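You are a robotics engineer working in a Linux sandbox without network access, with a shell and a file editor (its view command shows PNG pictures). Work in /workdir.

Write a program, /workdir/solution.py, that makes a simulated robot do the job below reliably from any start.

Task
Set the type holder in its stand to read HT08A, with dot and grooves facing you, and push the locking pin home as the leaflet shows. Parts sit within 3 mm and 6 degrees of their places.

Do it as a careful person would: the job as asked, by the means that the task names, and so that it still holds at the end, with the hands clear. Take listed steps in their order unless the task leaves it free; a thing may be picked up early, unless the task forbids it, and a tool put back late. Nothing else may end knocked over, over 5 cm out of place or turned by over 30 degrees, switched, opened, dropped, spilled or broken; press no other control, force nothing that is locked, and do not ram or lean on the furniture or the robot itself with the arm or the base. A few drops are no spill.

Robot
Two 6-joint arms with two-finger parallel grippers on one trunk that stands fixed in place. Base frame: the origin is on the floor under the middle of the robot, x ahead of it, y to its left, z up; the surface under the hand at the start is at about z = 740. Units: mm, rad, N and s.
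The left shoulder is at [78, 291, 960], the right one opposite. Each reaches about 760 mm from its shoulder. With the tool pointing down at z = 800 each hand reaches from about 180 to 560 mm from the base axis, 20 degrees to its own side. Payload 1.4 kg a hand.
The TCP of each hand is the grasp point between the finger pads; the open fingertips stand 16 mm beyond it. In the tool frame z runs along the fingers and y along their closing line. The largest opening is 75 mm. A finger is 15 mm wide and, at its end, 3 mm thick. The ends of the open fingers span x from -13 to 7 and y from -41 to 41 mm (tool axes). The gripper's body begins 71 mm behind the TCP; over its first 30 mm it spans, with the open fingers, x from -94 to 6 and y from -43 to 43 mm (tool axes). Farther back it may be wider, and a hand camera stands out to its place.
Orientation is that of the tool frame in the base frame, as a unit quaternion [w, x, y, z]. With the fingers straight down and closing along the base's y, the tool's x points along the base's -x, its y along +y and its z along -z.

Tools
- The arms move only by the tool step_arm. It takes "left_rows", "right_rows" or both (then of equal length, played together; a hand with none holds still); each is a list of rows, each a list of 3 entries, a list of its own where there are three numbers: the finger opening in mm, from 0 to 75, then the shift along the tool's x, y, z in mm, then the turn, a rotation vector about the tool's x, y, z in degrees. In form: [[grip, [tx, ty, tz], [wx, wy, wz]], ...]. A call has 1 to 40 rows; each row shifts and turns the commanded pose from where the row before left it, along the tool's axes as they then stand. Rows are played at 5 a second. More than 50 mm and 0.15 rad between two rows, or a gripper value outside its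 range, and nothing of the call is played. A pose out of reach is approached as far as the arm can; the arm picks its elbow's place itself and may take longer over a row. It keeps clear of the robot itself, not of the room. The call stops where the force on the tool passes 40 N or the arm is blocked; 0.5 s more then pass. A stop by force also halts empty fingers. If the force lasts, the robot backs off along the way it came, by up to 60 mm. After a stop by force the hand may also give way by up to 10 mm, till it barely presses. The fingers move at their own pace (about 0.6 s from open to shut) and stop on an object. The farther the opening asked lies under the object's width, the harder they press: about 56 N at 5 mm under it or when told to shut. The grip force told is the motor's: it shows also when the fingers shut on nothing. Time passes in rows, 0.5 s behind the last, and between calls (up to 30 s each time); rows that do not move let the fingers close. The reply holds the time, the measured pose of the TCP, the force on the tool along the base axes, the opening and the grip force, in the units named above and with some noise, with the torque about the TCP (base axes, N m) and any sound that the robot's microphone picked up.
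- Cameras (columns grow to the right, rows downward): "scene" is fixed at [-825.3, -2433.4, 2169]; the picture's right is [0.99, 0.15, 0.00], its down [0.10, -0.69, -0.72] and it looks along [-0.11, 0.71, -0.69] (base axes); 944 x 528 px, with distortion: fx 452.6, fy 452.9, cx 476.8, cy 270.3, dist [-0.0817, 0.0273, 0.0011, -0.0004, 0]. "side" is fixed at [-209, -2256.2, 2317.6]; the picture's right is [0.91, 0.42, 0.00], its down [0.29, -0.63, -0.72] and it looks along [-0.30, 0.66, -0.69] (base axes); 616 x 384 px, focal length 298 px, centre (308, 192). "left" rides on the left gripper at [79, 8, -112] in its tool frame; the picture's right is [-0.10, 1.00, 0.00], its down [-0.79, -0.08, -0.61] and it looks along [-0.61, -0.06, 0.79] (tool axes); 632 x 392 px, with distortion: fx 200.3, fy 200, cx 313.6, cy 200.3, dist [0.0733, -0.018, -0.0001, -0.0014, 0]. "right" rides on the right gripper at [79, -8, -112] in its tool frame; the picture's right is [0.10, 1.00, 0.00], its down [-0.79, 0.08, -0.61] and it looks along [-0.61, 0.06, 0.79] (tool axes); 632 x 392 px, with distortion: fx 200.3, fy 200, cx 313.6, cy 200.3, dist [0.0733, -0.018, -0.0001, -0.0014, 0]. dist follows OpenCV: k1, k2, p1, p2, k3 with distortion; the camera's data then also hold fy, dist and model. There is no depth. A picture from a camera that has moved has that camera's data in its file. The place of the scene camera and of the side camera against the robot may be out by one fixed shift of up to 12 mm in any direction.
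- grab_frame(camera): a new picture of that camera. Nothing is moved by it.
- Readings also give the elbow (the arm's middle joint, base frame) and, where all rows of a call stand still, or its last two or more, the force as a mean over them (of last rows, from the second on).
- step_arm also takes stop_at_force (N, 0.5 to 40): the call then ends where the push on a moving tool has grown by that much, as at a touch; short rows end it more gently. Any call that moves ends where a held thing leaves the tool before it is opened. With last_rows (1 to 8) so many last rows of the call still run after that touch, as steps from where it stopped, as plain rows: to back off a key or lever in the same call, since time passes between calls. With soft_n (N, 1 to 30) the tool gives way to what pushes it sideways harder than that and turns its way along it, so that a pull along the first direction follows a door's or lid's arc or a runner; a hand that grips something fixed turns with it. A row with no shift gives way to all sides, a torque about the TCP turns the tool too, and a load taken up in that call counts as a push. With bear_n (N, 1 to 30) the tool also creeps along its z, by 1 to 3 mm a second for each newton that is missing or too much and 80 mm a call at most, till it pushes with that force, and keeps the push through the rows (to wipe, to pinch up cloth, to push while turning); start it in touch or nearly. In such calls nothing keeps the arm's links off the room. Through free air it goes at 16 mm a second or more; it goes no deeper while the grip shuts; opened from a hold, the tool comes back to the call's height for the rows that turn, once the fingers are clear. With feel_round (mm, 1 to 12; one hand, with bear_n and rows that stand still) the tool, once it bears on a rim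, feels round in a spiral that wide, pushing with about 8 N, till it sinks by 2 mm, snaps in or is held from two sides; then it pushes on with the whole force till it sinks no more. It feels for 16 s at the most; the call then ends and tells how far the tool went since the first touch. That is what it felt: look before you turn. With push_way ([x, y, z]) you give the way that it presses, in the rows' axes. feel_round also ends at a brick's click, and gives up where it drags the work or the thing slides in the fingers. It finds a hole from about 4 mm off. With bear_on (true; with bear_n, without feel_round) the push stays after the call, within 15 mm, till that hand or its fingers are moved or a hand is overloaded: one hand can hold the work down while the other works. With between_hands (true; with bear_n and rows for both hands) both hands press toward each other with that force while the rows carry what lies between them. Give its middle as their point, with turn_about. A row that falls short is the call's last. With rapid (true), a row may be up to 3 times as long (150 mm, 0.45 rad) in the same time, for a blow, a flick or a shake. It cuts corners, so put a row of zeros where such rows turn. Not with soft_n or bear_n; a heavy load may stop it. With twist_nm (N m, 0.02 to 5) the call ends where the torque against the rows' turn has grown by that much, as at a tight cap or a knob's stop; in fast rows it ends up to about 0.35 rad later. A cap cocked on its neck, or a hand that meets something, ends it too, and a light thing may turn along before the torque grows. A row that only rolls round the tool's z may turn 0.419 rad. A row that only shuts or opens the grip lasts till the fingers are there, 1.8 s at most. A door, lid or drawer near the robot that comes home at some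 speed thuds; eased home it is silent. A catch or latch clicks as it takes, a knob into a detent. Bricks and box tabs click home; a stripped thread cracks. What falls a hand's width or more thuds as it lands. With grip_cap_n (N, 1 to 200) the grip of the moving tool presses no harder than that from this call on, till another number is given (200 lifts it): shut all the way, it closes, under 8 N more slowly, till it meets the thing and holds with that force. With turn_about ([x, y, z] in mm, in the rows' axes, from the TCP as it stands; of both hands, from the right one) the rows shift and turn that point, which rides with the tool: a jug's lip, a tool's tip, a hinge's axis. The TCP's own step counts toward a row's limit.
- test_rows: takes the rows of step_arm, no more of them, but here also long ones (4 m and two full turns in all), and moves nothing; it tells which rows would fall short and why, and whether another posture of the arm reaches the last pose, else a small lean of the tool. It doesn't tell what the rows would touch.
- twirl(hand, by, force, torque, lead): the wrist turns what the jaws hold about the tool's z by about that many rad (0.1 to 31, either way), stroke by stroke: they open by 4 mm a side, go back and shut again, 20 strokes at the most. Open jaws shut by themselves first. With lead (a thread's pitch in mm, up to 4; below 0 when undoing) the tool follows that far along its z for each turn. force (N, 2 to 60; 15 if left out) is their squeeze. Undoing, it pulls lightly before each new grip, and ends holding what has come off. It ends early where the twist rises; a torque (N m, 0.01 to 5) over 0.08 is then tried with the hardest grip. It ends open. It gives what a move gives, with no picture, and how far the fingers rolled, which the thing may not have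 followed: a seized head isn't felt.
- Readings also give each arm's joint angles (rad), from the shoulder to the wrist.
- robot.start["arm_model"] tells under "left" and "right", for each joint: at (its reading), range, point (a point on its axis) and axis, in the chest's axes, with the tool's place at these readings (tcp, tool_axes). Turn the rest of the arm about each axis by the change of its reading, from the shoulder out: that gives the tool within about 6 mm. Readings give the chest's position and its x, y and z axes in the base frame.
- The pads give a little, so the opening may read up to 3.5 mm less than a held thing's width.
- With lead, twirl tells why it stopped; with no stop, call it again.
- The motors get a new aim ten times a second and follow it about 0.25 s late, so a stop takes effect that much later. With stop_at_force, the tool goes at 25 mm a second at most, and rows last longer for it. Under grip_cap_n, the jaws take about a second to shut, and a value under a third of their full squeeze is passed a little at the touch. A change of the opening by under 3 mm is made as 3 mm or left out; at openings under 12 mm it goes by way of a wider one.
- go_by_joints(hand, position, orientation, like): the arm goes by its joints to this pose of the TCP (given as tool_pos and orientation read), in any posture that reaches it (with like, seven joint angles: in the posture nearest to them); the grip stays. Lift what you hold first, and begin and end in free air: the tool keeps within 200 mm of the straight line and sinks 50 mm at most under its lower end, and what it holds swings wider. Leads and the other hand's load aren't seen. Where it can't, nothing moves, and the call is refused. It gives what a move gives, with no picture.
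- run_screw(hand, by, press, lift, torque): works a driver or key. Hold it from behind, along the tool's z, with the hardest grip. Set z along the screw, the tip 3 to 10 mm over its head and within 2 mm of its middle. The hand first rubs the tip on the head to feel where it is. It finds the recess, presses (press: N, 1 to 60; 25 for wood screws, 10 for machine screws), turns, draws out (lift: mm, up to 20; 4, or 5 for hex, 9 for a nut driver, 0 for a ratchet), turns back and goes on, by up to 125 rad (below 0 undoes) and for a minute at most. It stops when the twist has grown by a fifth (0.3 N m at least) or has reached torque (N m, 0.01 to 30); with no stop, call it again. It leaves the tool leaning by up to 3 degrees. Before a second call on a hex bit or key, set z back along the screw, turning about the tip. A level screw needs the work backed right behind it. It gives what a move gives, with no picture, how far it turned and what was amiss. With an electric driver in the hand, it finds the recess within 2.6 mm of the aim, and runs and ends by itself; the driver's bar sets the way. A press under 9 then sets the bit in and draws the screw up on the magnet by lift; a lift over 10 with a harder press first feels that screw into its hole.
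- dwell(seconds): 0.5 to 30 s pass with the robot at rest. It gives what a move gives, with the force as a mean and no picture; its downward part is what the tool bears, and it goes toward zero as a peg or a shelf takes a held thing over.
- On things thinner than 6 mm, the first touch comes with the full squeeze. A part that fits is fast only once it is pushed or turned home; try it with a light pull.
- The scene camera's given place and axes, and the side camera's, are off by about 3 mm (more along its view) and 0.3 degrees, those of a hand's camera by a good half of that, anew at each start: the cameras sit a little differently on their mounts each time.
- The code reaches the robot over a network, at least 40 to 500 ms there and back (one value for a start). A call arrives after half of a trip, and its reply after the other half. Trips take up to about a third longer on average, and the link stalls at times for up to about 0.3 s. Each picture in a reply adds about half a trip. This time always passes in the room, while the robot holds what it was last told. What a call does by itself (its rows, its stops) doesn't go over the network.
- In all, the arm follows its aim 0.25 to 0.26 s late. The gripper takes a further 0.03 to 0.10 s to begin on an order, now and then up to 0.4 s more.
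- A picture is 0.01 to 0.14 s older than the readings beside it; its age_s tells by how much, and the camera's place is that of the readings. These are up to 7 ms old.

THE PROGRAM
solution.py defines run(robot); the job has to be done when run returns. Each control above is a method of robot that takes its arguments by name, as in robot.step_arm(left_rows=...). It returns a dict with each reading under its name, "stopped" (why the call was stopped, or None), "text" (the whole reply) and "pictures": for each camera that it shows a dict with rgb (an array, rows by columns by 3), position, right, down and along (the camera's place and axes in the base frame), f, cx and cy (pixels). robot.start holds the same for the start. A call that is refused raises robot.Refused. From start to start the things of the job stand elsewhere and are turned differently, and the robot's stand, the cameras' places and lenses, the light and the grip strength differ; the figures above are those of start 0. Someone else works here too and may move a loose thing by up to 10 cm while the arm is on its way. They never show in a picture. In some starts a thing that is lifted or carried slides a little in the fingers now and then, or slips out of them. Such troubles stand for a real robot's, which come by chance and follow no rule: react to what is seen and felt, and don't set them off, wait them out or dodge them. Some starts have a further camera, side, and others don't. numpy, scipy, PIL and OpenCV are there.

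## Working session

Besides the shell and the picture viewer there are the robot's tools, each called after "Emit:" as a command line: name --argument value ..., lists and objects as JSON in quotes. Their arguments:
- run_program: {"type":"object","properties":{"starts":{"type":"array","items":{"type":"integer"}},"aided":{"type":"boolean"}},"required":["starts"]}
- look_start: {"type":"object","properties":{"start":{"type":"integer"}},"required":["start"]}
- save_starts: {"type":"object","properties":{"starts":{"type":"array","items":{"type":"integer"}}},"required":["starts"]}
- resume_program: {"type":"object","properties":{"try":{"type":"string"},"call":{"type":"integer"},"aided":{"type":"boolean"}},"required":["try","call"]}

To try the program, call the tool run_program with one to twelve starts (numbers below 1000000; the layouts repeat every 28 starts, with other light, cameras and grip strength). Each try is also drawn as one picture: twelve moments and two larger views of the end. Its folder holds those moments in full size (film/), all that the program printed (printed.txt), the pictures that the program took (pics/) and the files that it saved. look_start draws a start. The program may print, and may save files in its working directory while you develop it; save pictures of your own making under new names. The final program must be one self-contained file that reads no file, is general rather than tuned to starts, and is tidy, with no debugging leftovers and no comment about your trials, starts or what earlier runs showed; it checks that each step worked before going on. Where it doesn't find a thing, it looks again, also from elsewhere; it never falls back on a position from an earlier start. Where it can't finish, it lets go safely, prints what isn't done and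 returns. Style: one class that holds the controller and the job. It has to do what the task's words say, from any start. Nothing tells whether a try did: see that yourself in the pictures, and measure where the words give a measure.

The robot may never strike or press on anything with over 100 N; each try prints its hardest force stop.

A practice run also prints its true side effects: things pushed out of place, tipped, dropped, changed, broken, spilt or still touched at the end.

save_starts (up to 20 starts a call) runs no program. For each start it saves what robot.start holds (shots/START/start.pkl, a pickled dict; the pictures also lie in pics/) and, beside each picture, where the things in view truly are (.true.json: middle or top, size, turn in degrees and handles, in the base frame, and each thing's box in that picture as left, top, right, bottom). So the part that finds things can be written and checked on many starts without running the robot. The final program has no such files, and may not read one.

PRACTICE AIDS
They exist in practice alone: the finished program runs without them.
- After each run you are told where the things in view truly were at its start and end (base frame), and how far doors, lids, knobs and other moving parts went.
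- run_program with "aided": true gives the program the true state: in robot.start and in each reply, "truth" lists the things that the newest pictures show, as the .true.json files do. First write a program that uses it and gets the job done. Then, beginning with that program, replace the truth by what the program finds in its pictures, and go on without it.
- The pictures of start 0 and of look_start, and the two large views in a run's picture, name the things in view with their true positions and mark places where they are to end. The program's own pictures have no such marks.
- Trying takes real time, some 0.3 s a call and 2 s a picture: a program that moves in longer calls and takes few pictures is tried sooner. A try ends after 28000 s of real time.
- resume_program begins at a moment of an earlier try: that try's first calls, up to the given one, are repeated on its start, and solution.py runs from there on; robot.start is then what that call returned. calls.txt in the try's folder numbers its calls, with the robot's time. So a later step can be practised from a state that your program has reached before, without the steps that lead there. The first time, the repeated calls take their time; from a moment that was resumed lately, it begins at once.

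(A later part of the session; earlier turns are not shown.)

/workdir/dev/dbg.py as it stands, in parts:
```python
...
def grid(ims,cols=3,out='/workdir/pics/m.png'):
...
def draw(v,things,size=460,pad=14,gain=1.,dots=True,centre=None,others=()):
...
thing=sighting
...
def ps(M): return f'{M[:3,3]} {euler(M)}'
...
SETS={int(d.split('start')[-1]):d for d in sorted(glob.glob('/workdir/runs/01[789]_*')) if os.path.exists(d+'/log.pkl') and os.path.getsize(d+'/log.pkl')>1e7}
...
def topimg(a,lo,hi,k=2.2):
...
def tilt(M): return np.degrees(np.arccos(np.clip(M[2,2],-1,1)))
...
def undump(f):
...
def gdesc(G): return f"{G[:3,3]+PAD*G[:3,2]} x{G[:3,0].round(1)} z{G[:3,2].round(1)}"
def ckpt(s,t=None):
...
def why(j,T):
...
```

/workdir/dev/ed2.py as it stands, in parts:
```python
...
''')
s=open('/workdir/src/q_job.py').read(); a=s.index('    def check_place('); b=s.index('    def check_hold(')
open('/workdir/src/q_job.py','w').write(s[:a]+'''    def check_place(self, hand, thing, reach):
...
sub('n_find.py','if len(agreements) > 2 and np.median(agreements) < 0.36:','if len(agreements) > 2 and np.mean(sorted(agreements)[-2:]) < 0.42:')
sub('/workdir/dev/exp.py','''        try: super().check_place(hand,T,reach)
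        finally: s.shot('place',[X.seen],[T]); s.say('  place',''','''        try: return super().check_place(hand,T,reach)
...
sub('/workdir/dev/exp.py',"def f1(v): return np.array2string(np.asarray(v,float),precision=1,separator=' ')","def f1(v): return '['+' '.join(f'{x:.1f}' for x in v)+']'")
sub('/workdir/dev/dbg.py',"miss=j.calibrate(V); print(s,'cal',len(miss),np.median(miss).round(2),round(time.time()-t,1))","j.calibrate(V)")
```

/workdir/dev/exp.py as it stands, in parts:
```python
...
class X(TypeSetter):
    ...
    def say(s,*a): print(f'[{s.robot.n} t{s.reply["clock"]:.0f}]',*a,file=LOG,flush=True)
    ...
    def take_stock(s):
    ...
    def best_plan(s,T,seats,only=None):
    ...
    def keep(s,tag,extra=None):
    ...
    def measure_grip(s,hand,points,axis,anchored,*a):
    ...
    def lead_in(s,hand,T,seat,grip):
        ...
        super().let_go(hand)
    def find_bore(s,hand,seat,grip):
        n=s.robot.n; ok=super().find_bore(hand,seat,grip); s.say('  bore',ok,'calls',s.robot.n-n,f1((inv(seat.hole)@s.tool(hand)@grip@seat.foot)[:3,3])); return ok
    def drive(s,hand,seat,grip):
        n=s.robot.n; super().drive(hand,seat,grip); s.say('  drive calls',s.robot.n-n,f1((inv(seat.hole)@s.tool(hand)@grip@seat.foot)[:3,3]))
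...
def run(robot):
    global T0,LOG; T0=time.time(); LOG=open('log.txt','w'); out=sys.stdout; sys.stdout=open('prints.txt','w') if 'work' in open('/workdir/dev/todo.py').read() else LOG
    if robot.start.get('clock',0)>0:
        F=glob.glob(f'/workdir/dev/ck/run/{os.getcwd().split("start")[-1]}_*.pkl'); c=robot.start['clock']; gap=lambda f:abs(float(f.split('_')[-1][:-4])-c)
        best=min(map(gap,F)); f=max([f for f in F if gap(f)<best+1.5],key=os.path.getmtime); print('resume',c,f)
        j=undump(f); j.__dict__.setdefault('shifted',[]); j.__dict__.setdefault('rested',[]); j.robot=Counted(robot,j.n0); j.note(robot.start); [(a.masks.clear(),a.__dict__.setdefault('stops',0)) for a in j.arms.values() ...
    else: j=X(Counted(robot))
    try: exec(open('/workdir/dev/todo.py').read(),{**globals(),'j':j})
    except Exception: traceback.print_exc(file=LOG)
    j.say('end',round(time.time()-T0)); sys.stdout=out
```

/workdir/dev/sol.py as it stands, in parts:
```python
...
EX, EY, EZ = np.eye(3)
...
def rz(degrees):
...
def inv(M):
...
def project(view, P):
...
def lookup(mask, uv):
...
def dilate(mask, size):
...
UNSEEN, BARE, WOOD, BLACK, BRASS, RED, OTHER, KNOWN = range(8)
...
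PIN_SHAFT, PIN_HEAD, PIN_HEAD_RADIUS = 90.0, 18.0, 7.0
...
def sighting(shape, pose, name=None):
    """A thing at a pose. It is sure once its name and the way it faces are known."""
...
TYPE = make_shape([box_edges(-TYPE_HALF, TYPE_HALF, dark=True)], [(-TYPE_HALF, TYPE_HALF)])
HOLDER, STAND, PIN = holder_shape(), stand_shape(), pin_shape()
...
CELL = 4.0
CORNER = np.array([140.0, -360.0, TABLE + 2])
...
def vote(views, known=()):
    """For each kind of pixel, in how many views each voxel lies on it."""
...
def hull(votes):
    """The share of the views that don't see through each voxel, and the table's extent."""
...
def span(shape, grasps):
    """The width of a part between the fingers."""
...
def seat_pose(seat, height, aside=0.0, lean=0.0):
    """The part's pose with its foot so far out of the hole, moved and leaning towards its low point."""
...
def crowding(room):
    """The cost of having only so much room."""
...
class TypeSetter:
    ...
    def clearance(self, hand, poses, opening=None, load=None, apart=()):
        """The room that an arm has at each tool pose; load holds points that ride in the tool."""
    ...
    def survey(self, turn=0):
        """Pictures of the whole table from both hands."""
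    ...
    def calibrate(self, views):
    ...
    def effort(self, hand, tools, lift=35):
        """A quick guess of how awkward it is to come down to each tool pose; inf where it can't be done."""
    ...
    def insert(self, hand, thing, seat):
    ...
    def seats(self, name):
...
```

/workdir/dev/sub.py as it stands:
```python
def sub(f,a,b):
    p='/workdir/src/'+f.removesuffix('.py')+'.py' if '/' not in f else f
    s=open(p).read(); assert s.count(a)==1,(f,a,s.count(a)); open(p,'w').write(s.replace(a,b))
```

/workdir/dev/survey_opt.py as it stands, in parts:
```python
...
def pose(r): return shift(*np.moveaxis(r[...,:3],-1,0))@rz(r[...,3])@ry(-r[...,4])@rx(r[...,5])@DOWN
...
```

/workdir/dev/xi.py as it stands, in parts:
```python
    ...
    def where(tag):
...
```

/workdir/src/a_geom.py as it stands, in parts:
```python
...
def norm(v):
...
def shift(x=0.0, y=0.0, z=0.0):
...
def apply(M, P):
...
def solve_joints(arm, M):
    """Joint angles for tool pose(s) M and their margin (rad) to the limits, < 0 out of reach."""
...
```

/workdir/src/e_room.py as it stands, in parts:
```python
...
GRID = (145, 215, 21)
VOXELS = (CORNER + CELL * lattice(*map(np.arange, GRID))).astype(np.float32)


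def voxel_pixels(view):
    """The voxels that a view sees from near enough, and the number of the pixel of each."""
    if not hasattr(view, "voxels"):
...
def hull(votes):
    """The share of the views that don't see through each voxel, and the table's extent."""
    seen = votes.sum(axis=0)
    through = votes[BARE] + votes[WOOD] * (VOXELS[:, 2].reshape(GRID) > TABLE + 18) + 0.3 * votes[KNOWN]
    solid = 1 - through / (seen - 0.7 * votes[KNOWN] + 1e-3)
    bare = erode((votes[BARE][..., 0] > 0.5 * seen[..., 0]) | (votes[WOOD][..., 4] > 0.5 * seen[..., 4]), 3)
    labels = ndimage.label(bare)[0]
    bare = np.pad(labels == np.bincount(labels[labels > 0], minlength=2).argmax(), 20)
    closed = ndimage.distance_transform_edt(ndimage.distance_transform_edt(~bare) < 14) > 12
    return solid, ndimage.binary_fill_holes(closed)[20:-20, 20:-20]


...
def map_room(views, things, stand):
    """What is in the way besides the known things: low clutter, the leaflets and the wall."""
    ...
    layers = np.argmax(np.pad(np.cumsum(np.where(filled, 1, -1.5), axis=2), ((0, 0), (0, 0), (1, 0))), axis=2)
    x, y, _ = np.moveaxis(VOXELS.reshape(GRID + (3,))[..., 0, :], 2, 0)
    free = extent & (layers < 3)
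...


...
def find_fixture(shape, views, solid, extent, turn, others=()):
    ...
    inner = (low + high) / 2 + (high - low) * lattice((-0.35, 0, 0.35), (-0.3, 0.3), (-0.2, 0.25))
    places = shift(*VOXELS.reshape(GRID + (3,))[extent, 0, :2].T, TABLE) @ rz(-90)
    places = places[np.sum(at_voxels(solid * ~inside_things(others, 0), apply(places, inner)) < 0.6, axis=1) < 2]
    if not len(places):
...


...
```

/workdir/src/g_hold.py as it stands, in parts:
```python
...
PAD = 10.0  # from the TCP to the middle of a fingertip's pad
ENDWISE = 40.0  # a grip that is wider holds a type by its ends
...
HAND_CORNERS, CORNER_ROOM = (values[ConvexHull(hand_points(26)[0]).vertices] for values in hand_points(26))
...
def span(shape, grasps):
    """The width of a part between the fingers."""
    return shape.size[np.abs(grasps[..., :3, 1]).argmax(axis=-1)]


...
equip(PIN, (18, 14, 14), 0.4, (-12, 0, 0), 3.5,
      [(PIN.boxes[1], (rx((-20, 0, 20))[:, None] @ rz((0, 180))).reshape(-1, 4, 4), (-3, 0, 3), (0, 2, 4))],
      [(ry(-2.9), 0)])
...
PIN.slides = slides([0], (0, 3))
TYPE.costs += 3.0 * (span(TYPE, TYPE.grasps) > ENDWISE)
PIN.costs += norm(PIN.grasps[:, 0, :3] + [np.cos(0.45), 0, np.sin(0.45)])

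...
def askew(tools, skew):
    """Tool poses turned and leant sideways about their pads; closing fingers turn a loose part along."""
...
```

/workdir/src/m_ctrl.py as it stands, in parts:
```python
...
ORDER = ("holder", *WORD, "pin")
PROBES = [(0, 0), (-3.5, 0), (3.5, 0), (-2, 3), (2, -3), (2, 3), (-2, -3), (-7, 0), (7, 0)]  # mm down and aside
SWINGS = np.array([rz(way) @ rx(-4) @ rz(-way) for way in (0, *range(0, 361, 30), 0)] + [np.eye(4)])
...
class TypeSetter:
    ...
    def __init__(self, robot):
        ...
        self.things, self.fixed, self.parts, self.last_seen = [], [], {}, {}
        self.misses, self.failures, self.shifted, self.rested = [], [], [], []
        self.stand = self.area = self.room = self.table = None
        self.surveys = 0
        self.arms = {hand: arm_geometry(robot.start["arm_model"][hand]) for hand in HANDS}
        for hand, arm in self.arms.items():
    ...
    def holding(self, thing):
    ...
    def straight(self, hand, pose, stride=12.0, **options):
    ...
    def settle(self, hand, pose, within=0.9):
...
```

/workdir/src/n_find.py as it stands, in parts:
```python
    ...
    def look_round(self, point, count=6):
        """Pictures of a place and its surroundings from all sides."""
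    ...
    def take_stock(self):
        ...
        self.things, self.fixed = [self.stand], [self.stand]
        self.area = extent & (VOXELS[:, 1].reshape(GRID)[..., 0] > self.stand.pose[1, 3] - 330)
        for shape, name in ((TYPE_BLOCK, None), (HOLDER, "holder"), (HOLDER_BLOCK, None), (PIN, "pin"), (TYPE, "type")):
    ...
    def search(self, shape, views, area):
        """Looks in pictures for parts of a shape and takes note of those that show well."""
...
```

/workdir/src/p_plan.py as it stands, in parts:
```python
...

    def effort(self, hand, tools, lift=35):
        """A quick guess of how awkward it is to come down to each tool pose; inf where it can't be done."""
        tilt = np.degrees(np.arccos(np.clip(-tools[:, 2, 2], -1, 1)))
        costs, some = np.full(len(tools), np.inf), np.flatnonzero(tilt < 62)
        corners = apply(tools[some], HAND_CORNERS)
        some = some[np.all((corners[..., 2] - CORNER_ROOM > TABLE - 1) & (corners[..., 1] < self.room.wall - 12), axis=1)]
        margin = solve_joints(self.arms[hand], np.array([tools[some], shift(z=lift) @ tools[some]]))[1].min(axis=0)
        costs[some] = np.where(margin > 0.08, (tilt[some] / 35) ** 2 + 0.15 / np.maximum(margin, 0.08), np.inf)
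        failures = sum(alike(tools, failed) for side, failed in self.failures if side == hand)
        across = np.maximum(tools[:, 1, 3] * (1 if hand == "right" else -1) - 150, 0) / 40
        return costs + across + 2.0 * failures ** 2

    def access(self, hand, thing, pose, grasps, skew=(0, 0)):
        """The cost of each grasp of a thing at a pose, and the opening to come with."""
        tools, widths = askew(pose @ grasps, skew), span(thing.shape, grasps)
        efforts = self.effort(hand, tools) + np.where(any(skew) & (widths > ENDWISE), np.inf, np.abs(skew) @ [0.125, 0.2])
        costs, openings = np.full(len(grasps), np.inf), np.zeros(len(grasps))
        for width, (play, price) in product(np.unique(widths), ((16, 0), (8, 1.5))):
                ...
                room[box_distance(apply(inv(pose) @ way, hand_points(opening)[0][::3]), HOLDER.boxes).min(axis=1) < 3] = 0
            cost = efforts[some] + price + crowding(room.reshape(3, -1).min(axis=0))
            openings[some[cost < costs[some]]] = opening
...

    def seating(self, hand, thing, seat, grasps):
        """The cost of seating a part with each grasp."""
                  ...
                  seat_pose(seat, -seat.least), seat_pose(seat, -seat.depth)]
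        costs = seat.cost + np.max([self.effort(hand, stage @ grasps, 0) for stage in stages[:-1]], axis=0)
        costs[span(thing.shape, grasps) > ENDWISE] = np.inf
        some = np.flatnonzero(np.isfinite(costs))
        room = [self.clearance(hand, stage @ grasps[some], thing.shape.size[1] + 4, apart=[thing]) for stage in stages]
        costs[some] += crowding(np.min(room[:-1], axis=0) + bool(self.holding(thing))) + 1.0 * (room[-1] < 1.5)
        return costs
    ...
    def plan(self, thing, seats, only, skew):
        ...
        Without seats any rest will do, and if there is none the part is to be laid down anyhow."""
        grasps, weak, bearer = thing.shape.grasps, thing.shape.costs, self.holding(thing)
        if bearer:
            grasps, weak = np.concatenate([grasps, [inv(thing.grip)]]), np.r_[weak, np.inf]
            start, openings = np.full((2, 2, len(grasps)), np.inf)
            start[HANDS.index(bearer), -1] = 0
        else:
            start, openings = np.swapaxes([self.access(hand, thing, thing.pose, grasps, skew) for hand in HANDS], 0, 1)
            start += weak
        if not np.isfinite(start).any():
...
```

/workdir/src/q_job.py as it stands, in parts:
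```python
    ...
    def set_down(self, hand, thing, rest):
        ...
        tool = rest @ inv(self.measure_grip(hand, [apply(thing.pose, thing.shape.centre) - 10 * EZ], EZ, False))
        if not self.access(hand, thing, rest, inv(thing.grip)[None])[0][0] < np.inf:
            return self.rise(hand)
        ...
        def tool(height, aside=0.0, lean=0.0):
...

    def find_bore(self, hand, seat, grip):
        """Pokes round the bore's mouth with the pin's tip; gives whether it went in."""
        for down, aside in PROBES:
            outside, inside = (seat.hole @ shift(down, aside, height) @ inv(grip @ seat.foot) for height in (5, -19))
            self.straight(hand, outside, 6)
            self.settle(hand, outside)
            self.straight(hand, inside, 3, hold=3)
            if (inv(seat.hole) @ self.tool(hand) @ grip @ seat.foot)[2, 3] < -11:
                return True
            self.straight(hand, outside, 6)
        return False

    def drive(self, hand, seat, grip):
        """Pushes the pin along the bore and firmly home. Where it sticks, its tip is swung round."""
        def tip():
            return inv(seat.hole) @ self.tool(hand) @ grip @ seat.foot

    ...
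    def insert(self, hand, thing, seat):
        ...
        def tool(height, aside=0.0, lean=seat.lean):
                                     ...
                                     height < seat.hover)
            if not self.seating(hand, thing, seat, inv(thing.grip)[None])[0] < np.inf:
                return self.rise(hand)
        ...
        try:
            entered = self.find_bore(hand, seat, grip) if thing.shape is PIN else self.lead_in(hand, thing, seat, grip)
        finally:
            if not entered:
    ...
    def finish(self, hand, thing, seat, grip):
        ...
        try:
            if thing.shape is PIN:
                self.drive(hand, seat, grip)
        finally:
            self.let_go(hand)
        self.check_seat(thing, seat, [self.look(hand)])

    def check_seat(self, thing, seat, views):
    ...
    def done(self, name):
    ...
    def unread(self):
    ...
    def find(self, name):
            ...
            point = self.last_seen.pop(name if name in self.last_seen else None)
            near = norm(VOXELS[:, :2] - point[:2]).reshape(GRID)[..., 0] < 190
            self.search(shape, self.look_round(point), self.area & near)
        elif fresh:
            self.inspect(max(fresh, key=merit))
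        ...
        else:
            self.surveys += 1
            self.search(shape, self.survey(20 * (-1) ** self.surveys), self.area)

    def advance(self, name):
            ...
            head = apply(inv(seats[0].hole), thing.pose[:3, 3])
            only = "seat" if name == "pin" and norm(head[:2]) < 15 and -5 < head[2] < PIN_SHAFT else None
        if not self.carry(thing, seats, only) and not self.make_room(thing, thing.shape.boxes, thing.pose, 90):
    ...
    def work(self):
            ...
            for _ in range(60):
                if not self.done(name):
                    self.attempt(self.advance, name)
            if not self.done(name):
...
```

```bash
cd /workdir && ./L 24 | awk '/\[367/{f=1} f' | cut -c1-170 | head -34; ./L 22 | awk '/\[1[34][0-9] /{f=1} f' | cut -c1-150 | head -24
```

```text
[367 t817]   seat a0.62 [0.56, 0.6] [0.1 -0.0 -0.0 -0.1 -0.4 -0.7] 
[367 t817] == CK pin
[367 t817] plan pin right c21.6 o30 [9. 0. 4.] x[ 1. -0.  0.] z[ 0. -0. -1.] rest [ 280.   -151.98  747.66] [  0.   -2.9 -90. ]
[369 t822]   place m129 [-0.2 0.6 -0.4 -0.0 0.0 0.0] a0.75 n130 [0.3 0.2 -0.1 0.0 -0.1 0.0]
[371 t825]   place m90 [0.0 -0.5 0.2 -0.1 0.3 -0.0] a0.70 n130 [0.0 0.2 -0.0 -0.0 0.0 -0.3]
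[386 t852]   grip w12.5 a0.44 anch 0.00/70 0.00/74 slip [-3.1 0.3 2.1 0.0 -3.6 -0.8] corr [0.1 -0.2 0.1 -0.1 0.1 0.0]
[393 t864]   down 14 -9.3
[397 t871] == CK pin
[397 t871] plan pin right c8.4 o30 [12. -0.  2.] x[ 0.9 -0.  -0.5] z[-0.5  0.  -0.9] low [0.0 0.0 0.0]
[400 t875]   place m57 [-0.6 0.1 -0.0 -0.0 -0.1 -0.1] a0.54 n128 [-0.6 -4.7 -0.4 -0.0 -0.0 -0.5]
[402 t878]   place m28 [-0.0 -0.1 0.3 0.0 -0.0 0.1] a0.63 n126 [0.1 -0.1 -0.4 -0.1 0.0 0.2]
[406 t885] PLAY [ 277.24 -167.92  756.49] [179.56  27.93 -91.07] stopped in row 1 (right hand): the force on the tool passed its limit at 40 N (the readings are from afte
[406 t885] !! the right arm stopped short: stopped in row 1 (right hand): the force on the tool passed its limit at 40 N (the readings are from after the stop); the comma
[409 t891] == CK pin
[409 t891] plan pin right c10.6 o30 [12. -0.  4.] x[ 0.9 -0.  -0.5] z[-0.5  0.  -0.9] low [0.0 0.0 0.0]
[412 t894]   place m62 [-0.2 -0.5 0.2 0.0 -0.1 -0.1] a0.56 n128 [-0.5 0.4 -0.2 -0.0 0.0 -0.5]
[414 t896]   place m28 [0.4 -0.1 0.2 -0.0 -0.0 0.0] a0.61 n126 [0.2 0.5 -0.5 -0.1 0.0 -0.1]
[425 t921]   grip w12.3 a0.35 anch 0.64/49 0.63/48 slip [-4.4 -0.2 1.4 -0.0 -0.8 -0.1] corr [0.6 0.2 -2.0 -0.1 0.1 0.4]
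[428 t923]   grip w12.3 a0.39 anch 0.68/47 0.64/54 slip [0.2 0.0 -0.5 -0.1 -0.0 -0.2] corr [1.1 -0.7 -1.5 -0.2 0.0 0.2]
[433 t935]   bore True calls 4 [0.8 1.0 -16.3]
[434 t937]     push 4 [-0.0 -0.0 0.0] [0.4 0.8 -31.3] [-4.1, -2.0, 0.2]
[435 t939]     push 4 [-0.0 -0.0 0.0] [0.4 0.4 -47.3] [-5.6, -1.9, 0.2]
[436 t941]     push 4 [-0.0 -0.0 0.0] [0.5 0.7 -63.7] [-5.2, -2.2, 0.9]
[437 t943]     push 4 [-0.0 -0.0 0.0] [0.3 0.8 -80.0] [-4.3, -3.1, 0.4]
[438 t945]     push 3 [-0.0 -0.0 0.0] [0.7 0.5 -89.8] [-5.0, -4.0, 0.4]
[439 t946]     push 1 [0.1 4.0 -0.0] [0.3 -0.2 -94.5] [-6.2, -4.2, -0.3]
[440 t947]     push 1 [0.2 8.0 -0.0] [-0.2 -0.6 -96.1] [-5.0, -5.3, -1.8]
[441 t949]     push 1 [0.3 12.0 -0.0] [-0.5 -0.5 -97.1] [-5.6, -10.4, -2.0]
[441 t949]   drive calls 8 [-0.5 -0.5 -97.1]
[448 t961]   seat a0.78 [0.55, 0.56] [0.4 0.6 -1.0 1.3 -0.0 0.5] 
[449 t967] end 518
[134 t250]   seat a0.83 [0.4, 0.57] [0.1 0.1 -0.9 -0.2 0.6 -0.1] 
[134 t250] == CK H
[134 t250] plan H left c5.2 o30 [-0. -3. 11.] x[-0.  -0.9 -0.3] z[ 0.   0.3 -0.9] low [7.0 -7.0 0.0]
[137 t262]   place m95 [-0.8 -2.5 0.3 0.1 -0.2 -0.2] a0.76 n118 [-0.8 -1.1 -0.0 -0.1 0.1 -1.7]
[139 t264]   place m60 [-1.0 -1.0 0.4 0.0 -0.1 -0.1] a0.80 n118 [-0.4 0.0 -0.0 -0.0 0.1 0.3]
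[148 t282]   grip w13.2 a0.75 anch 0.71/121 0.55/66 slip [-1.6 0.8 -2.8 0.1 -1.5 0.5] corr [-0.6 -0.7 1.5 0.4 0.3 0.1]
[149 t286] == CK H
[149 t286] plan H left c13.1 oinf [ 0.78 -3.31  7.88] x[ 0.  -0.9 -0.3] z[-0.   0.3 -0.9] rest [440.  320.  761.5] [  0.   0. -45.]
[154 t297]   grip w13.2 a0.70 anch 0.00/66 0.00/26 slip [-1.3 -0.1 1.5 -0.1 1.6 -0.2] corr [-0.9 -0.2 0.2 -0.3 -0.4 -0.0]
[157 t302]   down 6 -1.4
[161 t308] == CK H
[161 t308] plan H left c4.9 o30 [-0. -3. 11.] x[-0.  -0.9 -0.3] z[ 0.   0.3 -0.9] low [7.0 -7.0 0.0]
[163 t311]   place m94 [-0.2 0.1 0.4 -0.0 0.0 -0.0] a0.81 n118 [-2.7 -0.6 -0.1 0.0 -0.1 -0.5]
[165 t312]   place m46 [-0.0 -0.3 0.3 0.3 -0.0 -0.0] a0.78 n118 [0.4 0.1 -0.1 0.1 -0.1 -0.7]
[177 t336]   grip w13.2 a0.76 anch 0.72/121 0.53/70 slip [-1.0 0.6 -2.8 0.8 -1.0 0.0] corr [-0.4 -2.5 -0.4 0.6 0.0 0.3]
[178 t339] == CK H
[178 t339] plan H left c13.1 oinf [ 0.7  -2.83  8.11] x[ 0.  -0.9 -0.3] z[-0.   0.3 -0.9] rest [440.  320.  761.5] [  0.   0. -90.]
[181 t346]   ONE VIEW
[181 t346]   grip w13.2 a0.71 anch 0.00/64 slip [-1.7 -0.1 2.9 -0.3 1.9 0.2] corr [0.1 0.7 0.1 -0.3 0.0 -0.0]
[186 t354]   down 6 -2.8
[190 t360] == CK H
[190 t360] plan H left c4.9 o30 [-0. -3. 11.] x[-0.  -0.9 -0.3] z[ 0.   0.3 -0.9] low [7.0 -7.0 0.0]
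[192 t362]   place m106 [-0.8 -0.1 0.8 0.2 0.1 -0.0] a0.81 n118 [-3.1 -1.3 -0.1 0.0 -0.0 -0.7]
[194 t364]   place m56 [-0.2 -0.2 0.2 0.3 -0.1 0.1] a0.78 n118 [0.1 -0.4 -0.1 0.1 -0.1 0.1]
```

```bash
cd /workdir && cat src/f_read.py | sed -n '95,161p'; python3 -c "
import sys; sys.path.insert(0,'dev')
from dbg import *
print(sorted(SETS))"
```

```text
    taken = [other.name for other in others if other.sure]
    scores = tally - [8 * (letter in taken) for letter in LETTERS]
    turn, letter = np.unravel_index(scores.argmax(), scores.shape)
    thing.pose, thing.name, thing.evidence = thing.pose @ TYPE_TURNS[turn], LETTERS[letter], scores.max()
    thing.tally = tally[angle_between((TYPE_TURNS[turn] @ TYPE_TURNS)[:, None], TYPE_TURNS).argmin(axis=1)]
    thing.sure = thing.evidence > max(READABLE, np.sort(scores.ravel())[-2] + 9)


def as_shown(thing, view, others):
    """A thing as one picture shows it, which may be a little out of place."""
    return refit(sighting(thing.shape, thing.pose), [view], spread(2, 0.5), across_view(view, thing.pose[:3, 3], 4), others,
                 reaches=(2, 1.5, 1.5), wobble=0.01)


def type_poses(seed, black, views):
    """Likely poses of a type that covers the seed: standing, lying or leaning."""
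    steps = np.arange(-3, 4) * 2.5
    spots, along = seed[:2] + lattice(steps, steps), shift(z=np.arange(-16, 17, 4))
    families = [(shift(*spots.T, TABLE + 21.5 + floor), range(0, 90, 15), 2) for floor in (0, PLATE)]
    families += [(shift(*spots[::2].T, TABLE + 7)[:, None, None] @ pointing(10, 0, 0)[:18, None] @ ry(90) @ along, [0], 3),
                 (shift(*(seed + lattice(*[steps[1:-1]] * 3)[::2]).T)[:, None, None] @ pointing(15)[:, None] @ ry(90) @ along,
                  range(0, 90, 30), 4)]
    shell = np.array([(15 * np.cos(a), 15 * np.sin(a), z) for z in (-12, 0, 12) for a in np.arange(6) + 0.5])
    likely = []
    for poses, rolls, count in families:
        poses = poses.reshape(-1, 4, 4)
        line = apply(poses, np.outer(np.linspace(-17, 17, 5), EZ))
        fill = at_voxels(black, line, 1).mean(axis=1) - (line[..., 2].min(axis=1) < TABLE + 2)
        poses, fill = poses[np.argsort(-fill)[:1500]], np.sort(fill)[::-1][:1500]
        fill -= 0.4 * at_voxels(black, apply(poses, shell), 1).mean(axis=1)
        poses = distinct(poses, fill, 150 // len(rolls), np.outer((-20, 20), EZ), 3)
        poses = (poses[:, None] @ rz(rolls)).reshape(-1, 4, 4)
        likely.append(distinct(poses, edge_score(TYPE.edges[::4], poses, views, 1), count, TYPE.skin[::12], 14))
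    poses, scores = climb(TYPE.edges[::3], np.concatenate(likely), views, [(1.2, 4, 1), (1, 3, 0), (0.6, 2, 0)], tries=25)
    return distinct(poses, scores, 3, np.outer((-20, 20), EZ), 4)


def find_types(views, votes, region, others, tries=26):
    """Everything in the region that may be a type, best first."""
    black = votes[BLACK] / (votes.sum(axis=0) + 0.5) * region * ~inside_things(others, 1)
    peaks, found = ndimage.gaussian_filter(black, 1), []
    for _ in range(tries):
        if peaks.max() < 0.35:
            break
        seed = VOXELS[peaks.argmax()]
        peaks[(norm(VOXELS - seed) < 12).reshape(GRID)] = 0
        near, known = views_of(views, seed), [*others, *(thing for thing in found if thing.evidence > READABLE)]
        fits = [refit(sighting(TYPE, pose), near, others=known, reaches=(3, 2, 1.5, 1.5))
                for pose in type_poses(seed, ndimage.gaussian_filter(black, 0.6), near)]
        for thing in fits:
            read_type(thing, sum(read_view(view, thing.pose, known) for view in near), known)
        found.append(max(fits, key=merit))
        peaks[inside_things(found[-1:], 6)] = 0
        black[inside_things(found[-1:], 2)] *= found[-1].evidence < READABLE
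    found.sort(key=merit, reverse=True)
    solid = [other for other in others if other.shape is TYPE or other.shape is HOLDER]
    return [thing for i, thing in enumerate(found)
            if all(overlap(thing, other) < (0.15 if other.shape is TYPE else 0.5) for other in found[:i] + solid)]


def merit(thing):
    return thing.evidence + 100 * thing.agreement


def overlap(thing, other):
    inner = lattice((-4, 4), (-4, 4), (-18, -9, 0, 9, 18))
    return np.mean(box_distance(apply(inv(other.pose) @ thing.pose, inner), other.shape.boxes) < 0)
[3, 4, 6, 7, 8, 9, 14, 20, 25]
```

```bash
cd /workdir && cat > dev/todo.py <<'EOF'
V=j.survey(); j.calibrate(V); j.keep('survey',V)
EOF
cat > /tmp/t1.py <<'EOF'
import sys; sys.path.insert(0,'/workdir/dev')
from dbg import *
j=ckpt(22,286); T=j.parts['H']; G=inv(T.grip)[None]
for seat in j.seats('H'):
    stages=[seat_pose(seat, seat.hover, 0, seat.lean), seat_pose(seat, -1, 0, seat.lean), seat_pose(seat, 2),seat_pose(seat, -seat.least), seat_pose(seat, -seat.depth)]
    print([(j.effort('left',s@G,0)[0].round(1),solve_joints(j.arms['left'],s@G)[1][0].round(2),j.clearance('left',s@G,18,apart=[T])[0].round(1)) for s in stages], np.degrees(solve_joints(j.arms['left'],stages[2]@G)[0]))
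EOF
python3 /tmp/t1.py | sed 's/np.float64//g'
```

```text
[((inf), (-3.38), (56.3)), ((inf), (-3.06), (22.3)), ((inf), (0.05), (24.4)), ((1.5), (0.12), (14.4)), ((1.1), (0.18), (2.4))] [[-24.5   65.67  17.22  80.81  -7.01 -23.32]]
[((1.4), (0.44), (52.2)), ((1.3), (0.55), (18.2)), ((inf), (0.05), (24.4)), ((1.5), (0.12), (14.4)), ((1.1), (0.18), (2.4))] [[-24.5   65.67  17.22  80.81  -7.01 -23.32]]
[((inf), (-2.31), (56.4)), ((inf), (-1.98), (22.4)), ((inf), (0.05), (24.4)), ((1.5), (0.12), (14.4)), ((1.1), (0.18), (2.4))] [[-24.5   65.67  17.22  80.81  -7.01 -23.32]]
[((1.2), (0.3), (53.6)), ((1.0), (0.44), (19.6)), ((inf), (0.05), (24.4)), ((1.5), (0.12), (14.4)), ((1.1), (0.18), (2.4))] [[-24.5   65.67  17.22  80.81  -7.01 -23.32]]
```

Emit:
run_program --starts '[21]'

```text
start 21: the program ran to its end; ended at 118 s after 62 calls; force stops 0; side effects: none; picture: runs/075_start21/film.png
truly, at the start (base frame, mm): type holder middle [469.0, 91.0, 773.0], turned -108.0 degrees; figure eight type middle [244.0, -30.0, 761.0], turned 129.0 degrees; letter a type middle [401.0, 105.0, 769.0], turned -122.0 degrees; letter h type middle [188.0, 67.0, 761.0], turned 175.0 degrees; figure zero type middle [317.0, 291.0, 761.0], turned 89.0 degrees; letter t type middle [476.0, 294.0, 761.0], turned -64.0 degrees; locking pin middle [198.0, 152.0, 745.0], turned 106.0 degrees; large collet middle [265.0, -395.0, 760.0], turned -90.0 degrees; small collet middle [265.0, -330.0, 760.0], turned -90.0 degrees; chuck body middle [355.0, -268.0, 779.0], turned -90.0 degrees; medium collet middle [265.0, -265.0, 760.0], turned -90.0 degrees; knurled nut middle [270.0, -475.0, 752.0], turned -90.0 degrees; chuck body middle [425.0, -268.0, 779.0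], turned -90.0 degrees; letter v type middle [267.0, 169.0, 767.0], turned -90.0 degrees; chuck block middle [425.0, -268.0, 755.0], turned -90.0 degrees; holder block middle [450.0, 200.0, 759.0], turned -90.0 degrees
truly, at the end (base frame, mm): type holder middle [469.0, 91.0, 773.0], turned -108.0 degrees; figure eight type middle [244.0, -30.0, 761.0], turned 129.0 degrees; letter a type middle [401.0, 105.0, 769.0], turned -122.0 degrees; letter h type middle [188.0, 67.0, 761.0], turned 175.0 degrees; figure zero type middle [317.0, 291.0, 761.0], turned 89.0 degrees; letter t type middle [476.0, 294.0, 761.0], turned -64.0 degrees; locking pin middle [198.0, 152.0, 745.0], turned 106.0 degrees; large collet middle [265.0, -395.0, 760.0], turned -90.0 degrees; small collet middle [265.0, -330.0, 760.0], turned -90.0 degrees; chuck body middle [355.0, -268.0, 779.0], turned -90.0 degrees; letter v type middle [267.0, 169.0, 767.0], turned -90.0 degrees; medium collet middle [265.0, -265.0, 760.0], turned -90.0 degrees; chuck body middle [425.0, -268.0, 779.0], turned -90.0 degrees; knurled nut middle [270.0, -475.0, 752.0], turned -90.0 degrees; letter m type middle [313.0, 123.0, 767.0], turned -90.0 degrees; chuck block middle [425.0, -268.0, 755.0], turned -90.0 degrees
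```

```bash
cd /workdir && cp runs/075_start21/*survey.pkl dev/ck/survey21.pkl && cat > /tmp/t1.py <<'EOF'
import sys; sys.path.insert(0,'/workdir/dev')
from dbg import *
import exp
j,V=undump('/workdir/dev/ck/survey21.pkl'); j.__class__=TypeSetter
W=vote(V); solid,ext=hull(W)
H=sighting(TYPE,shift(178,66,761.5))
ims=[draw(v,[H],size=200,pad=40,dots=False) for v in V if lookup(v.clear,project(v,H.pose[None,:3,3]))[0]]
print(len(ims))
black=W[BLACK]/(W.sum(0)+.5)
A=topimg(black[...,2:8].max(2)*.7+.3*ext,0,1,3)
grid(ims[:8],4,'/tmp/a.png'); a=cv2.imread('/tmp/a.png')[...,::-1]; grid([a,A],1)
i=((H.pose[:3,3]-CORNER)/CELL).round().astype(int); print(ext[i[0]-8:i[0]+8,i[1]].astype(int),black[i[0]-8:i[0]+8,i[1],5],W.sum(0)[i[0]-8:i[0]+8,i[1],5])
EOF
python3 /tmp/t1.py
```

```text
7
[0 0 0 0 0 0 0 0 1 1 1 1 1 1 1 1] [0.91 0.55 0.62 0.53 0.53 0.8  0.93 0.8  0.8  0.53 0.27 0.27 0.12 0.11 0.11 0.1 ] [ 5.  5.  6.  7.  7.  7.  7.  7.  7.  7.  7.  7.  8.  9.  9. 10.]
```

View /workdir/pics/m.png

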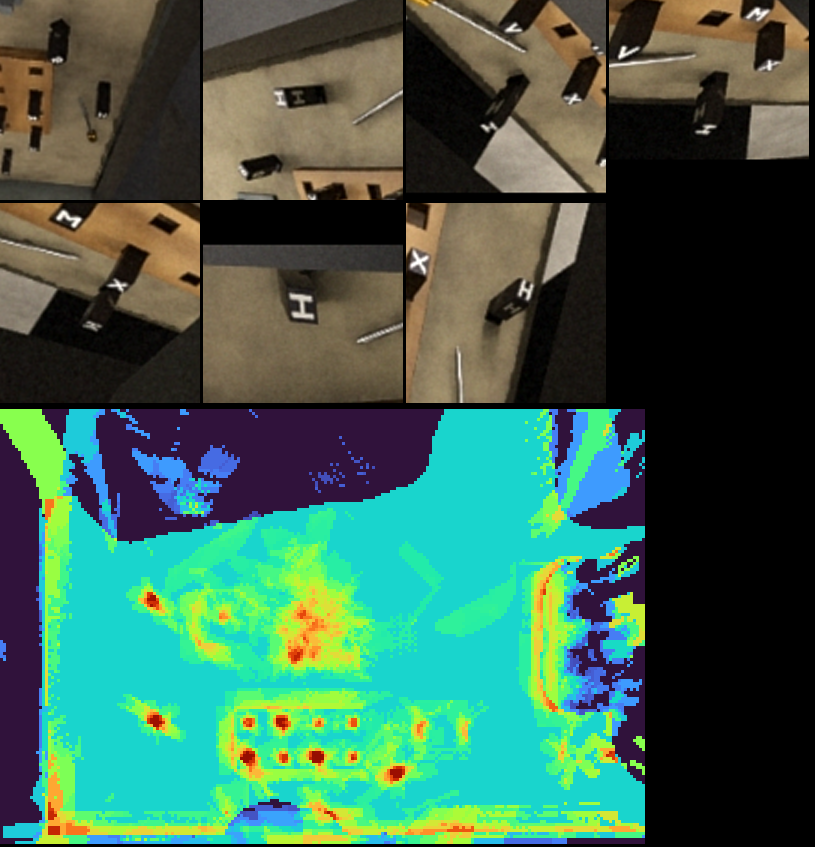

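```bash
cd /workdir && cat > /tmp/e1.py <<'EOF'
import sys; sys.path.insert(0,'dev')
from sub import sub
sub('src/e_room.py','''    return solid, ndimage.binary_fill_holes(closed)[20:-20, 20:-20]
''','''    extent = ndimage.binary_fill_holes(closed)[20:-20, 20:-20]
    count = np.cumsum(extent, axis=1)
    return solid, extent | (count > 0) & (count < count[:, -1:]) & (COLUMNS[..., 0] < 400)  # the front rim is straight
''')
sub('src/e_room.py','''.astype(np.float32)


def voxel_pixels''','''.astype(np.float32)
COLUMNS = VOXELS.reshape(GRID + (3,))[:, :, 0, :2]


def voxel_pixels''')
sub('src/e_room.py','x, y, _ = np.moveaxis(VOXELS.reshape(GRID + (3,))[..., 0, :], 2, 0)','x, y = COLUMNS[..., 0], COLUMNS[..., 1]')
sub('src/e_room.py','shift(*VOXELS.reshape(GRID + (3,))[extent, 0, :2].T, TABLE)','shift(*COLUMNS[extent].T, TABLE)')
sub('src/n_find.py','(VOXELS[:, 1].reshape(GRID)[..., 0] > self','(COLUMNS[..., 1] > self')
sub('src/q_job.py','''            near = norm(VOXELS[:, :2] - point[:2]).reshape(GRID)[..., 0] < 190
            self.search(shape, self.look_round(point), self.area & near)
''','''            self.search(shape, self.look_round(point), self.area & (norm(COLUMNS - point[:2]) < 190))
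''')
sub('src/q_job.py','''            self.surveys += 1
            self.search(shape, self.survey(20 * (-1) ** self.surveys), self.area)
''','''            self.surveys.append(name)
            count = self.surveys.count(name)
            self.search(shape, self.survey((10 + 8 * count) * (-1) ** count), dilate(self.area, 8 * count - 7) > 0)
''')
sub('src/m_ctrl.py','''self.misses, self.failures, self.shifted, self.rested = [], [], [], []''','''self.misses, self.failures, self.shifted, self.rested, self.surveys = [], [], [], [], []''')
sub('src/m_ctrl.py','''        self.surveys = 0
''','')
sub('src/q_job.py','''                if not self.done(name):
                    self.attempt''','''                if not self.done(name) and (name in self.parts or self.surveys.count(name) < 6):
                    self.attempt''')
# ease for the grip that is already held
sub('src/p_plan.py','''    def effort(self, hand, tools, lift=35):
        """A quick guess of how awkward it is to come down to each tool pose; inf where it can't be done."""
''','''    def effort(self, hand, tools, lift=35, held=False):
        """A quick guess of how awkward it is to come down to each tool pose; inf where it can't be done.

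        Here and below, a grip that is held and measured needs less to spare than one that is only planned."""
''')
sub('src/p_plan.py','''        corners = apply(tools[some], HAND_CORNERS)
''','''        corners = apply(tools[some], HAND_CORNERS) + 2 * held * EZ
''')
sub('src/p_plan.py','''[1].min(axis=0)
        costs[some] = np.where(margin > 0.08, (tilt[some] / 35) ** 2 + 0.15 / np.maximum(margin, 0.08), np.inf)
''','''[1].min(axis=0)
        margin = np.maximum(margin + 0.05 * held, 0.08)
        costs[some] = np.where(margin > 0.08, (tilt[some] / 35) ** 2 + (0.2 / margin) ** 2, np.inf)
''')
sub('src/p_plan.py','np.flatnonzero(tilt < 62)','np.flatnonzero(tilt < 62 + 6 * held)')
sub('src/p_plan.py','grasps, skew=(0, 0)):','grasps, skew=(0, 0), held=False):')
sub('src/p_plan.py','''        efforts = self.effort(hand, tools) + np.where(any(skew) & (widths > ENDWISE), np.inf, np.abs(skew) @ [0.125, 0.2])
''','''        efforts = self.effort(hand, tools, held=held) + np.abs(skew) @ [0.125, 0.2]
        efforts[any(skew) & (widths > ENDWISE)] = np.inf
''')
sub('src/p_plan.py','crowding(room.reshape(3, -1).min(axis=0))','crowding(room.reshape(3, -1).min(axis=0) + 2 * held)')
sub('src/p_plan.py','def seating(self, hand, thing, seat, grasps):','def seating(self, hand, thing, seat, grasps, held=False):')
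sub('src/p_plan.py','self.effort(hand, stage @ grasps, 0) for','self.effort(hand, stage @ grasps, 0, held) for')
sub('src/p_plan.py','+ bool(self.holding(thing)))','+ 1.5 * held)')
sub('src/p_plan.py','costs[span(thing.shape, grasps) > ENDWISE] = np.inf','costs[span(thing.shape, grasps) != thing.shape.size[1]] = np.inf')
s=open('src/p_plan.py').read()
a=s.index('        grasps, weak, bearer = ')
s=s[:a]+'''        grasps, weak, bearer = thing.shape.grasps, thing.shape.costs, self.holding(thing)

        def rate(method, *arguments):
            """Costs by hand and grasp, the grip that is held coming last."""
            costs = np.array([method(hand, thing, *arguments, grasps) for hand in HANDS])
            return np.c_[costs, [method(hand, thing, *arguments, inv(thing.grip)[None], held=True) for hand in HANDS]]

'''+s[a:]
EOF
python3 /tmp/e1.py && sed -n '/def plan/,$p' src/p_plan.py
```

```text
    def plan(self, thing, seats, only, skew):
        """The next carry of a part: to its "seat", else to a "rest" where it can be gripped anew. None if there is no way.

        Without seats any rest will do, and if there is none the part is to be laid down anyhow."""
        grasps, weak, bearer = thing.shape.grasps, thing.shape.costs, self.holding(thing)
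        if bearer:
            grasps, weak = np.concatenate([grasps, [inv(thing.grip)]]), np.r_[weak, np.inf]
            start, openings = np.full((2, 2, len(grasps)), np.inf)
            start[HANDS.index(bearer), -1] = 0
        else:
            start, openings = np.swapaxes([self.access(hand, thing, thing.pose, grasps, skew) for hand in HANDS], 0, 1)
            start += weak
        if not np.isfinite(start).any():
            return None

        def carry(costs, **goal):
            side, k = np.unravel_index(costs.argmin(), costs.shape)[-2:]
            return Record(hand=HANDS[side], grasp=grasps[k], opening=openings[side, k], skew=skew, cost=costs.min(), **goal)

        direct = finish = None
        if seats:
            ways = np.array([[self.seating(hand, thing, seat, grasps) for hand in HANDS] for seat in seats])
            finish, k = ways.min(axis=0), np.min(start + ways, axis=(1, 2)).argmin()
            if only != "rest" and np.isfinite(start + ways[k]).any():
                direct = carry(start + ways[k], seat=seats[k])
            if only == "seat" or direct and direct.cost < finish.min() + REGRASP:
                return direct
        rests, prices = self.resting_places(thing)
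        efforts = np.array([[self.effort(hand, rest @ grasps) for hand in HANDS] for rest in rests]) + crowding(16)
        checked = np.zeros(len(rests), bool)
        while len(rests):
            doubts = np.where(checked, 0, 0.3 * checked.sum() if checked.sum() < 48 else np.inf)
            costs, chain = cheapest_chain(start, efforts, prices + doubts, weak, finish)
            if not costs.min() < (direct.cost if direct else np.inf):
                break
            if checked[chain].all():
                return carry(costs, seat=None, rest=rests[chain[0]])
            k = chain[checked[chain].argmin()]
            efforts[k], checked[k] = [self.access(hand, thing, rests[k], grasps)[0] for hand in HANDS], True
        return direct if seats else carry(start + 99, seat=None, rest=None)
```

```bash
cd /workdir && cat > /tmp/e1.py <<'EOF'
import sys; sys.path.insert(0,'dev')
from sub import sub
sub('src/p_plan.py','''        tilt = np.degrees(np.arccos(np.clip(-tools[:, 2, 2], -1, 1)))
''','''        tilt, held = np.degrees(np.arccos(np.clip(-tools[:, 2, 2], -1, 1))), np.broadcast_to(held, len(tools))
''')
sub('src/p_plan.py','''        corners = apply(tools[some], HAND_CORNERS) + 2 * held * EZ
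''','''        corners = apply(shift(z=2 * held[some]) @ tools[some], HAND_CORNERS)
''')
sub('src/p_plan.py','margin + 0.05 * held,','margin + 0.05 * held[some],')
sub('src/p_plan.py','''        tools, widths = askew(pose @ grasps, skew), span(thing.shape, grasps)
''','''        tools, widths, held = askew(pose @ grasps, skew), span(thing.shape, grasps), np.broadcast_to(held, len(grasps))
''')
sub('src/p_plan.py','+ 2 * held)\n','+ 2 * held[some])\n')
sub('src/p_plan.py','''        costs[some] += crowding(np.min(room[:-1], axis=0) + 1.5 * held) + 1.0 * (room[-1] < 1.5)
''','''        costs[some] += crowding(np.min(room[:-1], axis=0) + 1.5 * np.broadcast_to(held, len(grasps))[some])
        costs[some] += room[-1] < 1.5
''')
sub('src/p_plan.py','''        direct = finish = None
''','''        direct, finish, held = None, None, np.isinf(weak)
''')
sub('src/p_plan.py','self.seating(hand, thing, seat, grasps) for','self.seating(hand, thing, seat, grasps, held) for')
sub('src/p_plan.py','self.effort(hand, rest @ grasps) for','self.effort(hand, rest @ grasps, held=held) for')
sub('src/p_plan.py','self.access(hand, thing, rests[k], grasps)[0]','self.access(hand, thing, rests[k], grasps, held=held)[0]')
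sub('src/q_job.py','self.access(hand, thing, rest, inv(thing.grip)[None])','self.access(hand, thing, rest, inv(thing.grip)[None], held=True)')
sub('src/q_job.py','self.seating(hand, thing, seat, inv(thing.grip)[None])','self.seating(hand, thing, seat, inv(thing.grip)[None], True)')
# the pin by its shaft
sub('src/g_hold.py','''    return shape.size[np.abs(grasps[..., :3, 1]).argmax(axis=-1)]
''','''    by_shaft = (shape is PIN) & (grasps[..., 0, 3] + PAD * grasps[..., 0, 2] < -8)
    return np.where(by_shaft, 5.0, shape.size[np.abs(grasps[..., :3, 1]).argmax(axis=-1)])
''')
sub('src/g_hold.py','''(-3, 0, 3), (0, 2, 4))],''','''(-3, 0, 3), (0, 2, 4)),
       (np.array([(-70, -2.5, -2.5), (-10, 2.5, 6)]), rz((0, 180)), (-20, 0, 20), (1.5,))],''')
sub('src/g_hold.py','''TYPE.costs += 3.0 * (span(TYPE, TYPE.grasps) > ENDWISE)
''','''TYPE.costs += 3.0 * (span(TYPE, TYPE.grasps) != 14)
PIN.costs += 6.0 * (span(PIN, PIN.grasps) != 14)
''')
sub('src/m_ctrl.py','''PROBES = [(0, 0), (-3.5, 0), (3.5, 0), (-2, 3), (2, -3), (2, 3), (-2, -3), (-7, 0), (7, 0)]  # mm down and aside''',
'''PROBES = np.array([(3.5, 0), (2, 3), (2, -3), (7, 0)])  # mm down and aside''')
s=open('src/q_job.py').read()
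a=s.index('    def find_bore('); b=s.index('    def drive(')
s=s[:a]+'''    def find_bore(self, hand, seat, grip):
        """Pokes round the bore's mouth with the pin's tip; gives the grip as it is then seen in the bore, or None."""
        probe = PROBES[sum(name == "pin" for name, _ in self.misses) % len(PROBES)]
        for down, aside in (0 * probe, probe, -probe):
            outside, inside = (seat.hole @ shift(down, aside, height) @ inv(grip @ seat.foot) for height in (5, -19))
            self.straight(hand, outside, 6)
            self.settle(hand, outside)
            self.straight(hand, inside, 3, hold=3)
            if (inv(seat.hole) @ self.tool(hand) @ grip @ seat.foot)[2, 3] < -11:
                grip = self.measure_grip(hand, apply(seat.hole, np.outer((3, 12), EZ)), seat.hole[:3, 2], True)
                tip = inv(seat.hole) @ self.arms[hand].held.pose @ seat.foot
                return grip if tip[2, 3] < -6 and norm(apply(tip, -tip[2, 3] * EZ)[:2]) < 5 else None
            self.straight(hand, outside, 6)
        return None

'''+s[b:]
s=s.replace('''            entered = self.find_bore(hand, seat, grip) if thing.shape is PIN else self.lead_in(hand, thing, seat, grip)
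''','''            if thing.shape is PIN:
                seen = self.find_bore(hand, seat, grip)
                entered, grip = seen is not None, grip if seen is None else seen
            else:
                entered = self.lead_in(hand, thing, seat, grip)
''')
s=s.replace('''norm(head[:2]) < 15 and -5 < head[2] < PIN_SHAFT else None''','''norm(head[:2] - [2.5, 0]) < 10 and -5 < head[2] < PIN_SHAFT else None''')
open('src/q_job.py','w').write(s)
sub('dev/exp.py',"s.say('  bore',ok,","s.say('  bore',ok is not None,")
sub('dev/dbg.py',"j.__dict__.setdefault('rested',[])","j.__dict__.setdefault('rested',[]); j.surveys=j.surveys if isinstance(j.surveys,list) else []")
sub('dev/exp.py',"j.__dict__.setdefault('rested',[]);","j.__dict__.setdefault('rested',[]); j.surveys=j.surveys if isinstance(j.surveys,list) else [];")
EOF
python3 /tmp/e1.py && python3 dev/build.py && cat > /tmp/t1.py <<'EOF'
import sys; sys.path.insert(0,'/workdir/dev')
from dbg import *
import exp
print(len(PIN.grasps),(span(PIN,PIN.grasps)==5).sum(),len(TYPE.grasps))
j,V=undump('/workdir/dev/ck/survey21.pkl'); j.__class__=TypeSetter; j.surveys=[]
j.survey=lambda: V; j.calibrate=lambda v: None; j.take_stock()
print({n:(t.pose[:3,3].round().tolist(),t.sure) for n,t in j.parts.items()},len(j.unread()))
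for n in ('H','pin','8'):
    T=j.parts[n]; why(j,T); p=j.best_plan(T,j.seats(n),None)
    if p: print(p.hand,round(p.cost,1),p.skew,gdesc(p.grasp),'SEAT' if p.seat else ps(p.rest))
EOF
python3 /tmp/t1.py
```

```text
2160 216 3312
{'holder': ([457.0, 89.0, 806.0], np.True_), 'pin': ([175.0, 184.0, 747.0], True), 'T': ([462.0, 294.0, 761.0], np.True_), '8': ([232.0, -33.0, 761.0], np.True_), 'M': ([300.0, 121.0, 767.0], np.True_), 'A': ([389.0, 103.0, 769.0], np.True_), 'V': ([254.0, 167.0, 767.0], np.True_), 'X': ([254.0, 75.0, 766.0], np.True_), '0': ([303.0, 290.0, 761.0], np.False_), 'H': ([175.0, 63.0, 761.0], np.True_)} 0Traceback (most recent call last):
  File "/tmp/t1.py", line 9, in <module>
    T=j.parts[n]; why(j,T); p=j.best_plan(T,j.seats(n),None)
                  ~~~^^^^^
  File "/workdir/dev/dbg.py", line 109, in why
    t=T.pose@G[k]; P,r=j.body(h,t,round(T.shape.width+8),None); d=j.distance(P,[T])-r; b=d.min(1).argmax()
                                        ^^^^^^^^^^^^^
AttributeError: 'Record' object has no attribute 'width'
```

```bash
cd /workdir && sed -i 's/T.shape.width/T.shape.size[1]/' dev/dbg.py && python3 /tmp/t1.py | tail -n +3
```

```text
left effort 426 best room -1.8 at [154.03  34.11 905.31] room only 37.2 access 0
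right effort 463 best room -1.8 at [154.03  34.11 905.31] room only 37.2 access 0
left 14.0 (20, -18) [-3.  0. 15.] x[ 0.9 -0.   0.5] z[ 0.5 -0.  -0.9] SEAT
left effort 107 best room 3.3 at [237.68 163.45 788.49] room only 9.2 access 0
right effort 62 best room -10.9 at [145.96 131.16 870.06] room only 8.1 access 0
left effort 471 best room 22.8 at [320.69  23.3  781.99] room only 37.1 access 94
right effort 447 best room 27.9 at [184.7  -46.34 896.54] room only 37.1 access 115
left 4.1 (0, 0) [0. 0. 0.] x[-0.  -0.9 -0.5] z[ 0.   0.5 -0.9] SEAT
```

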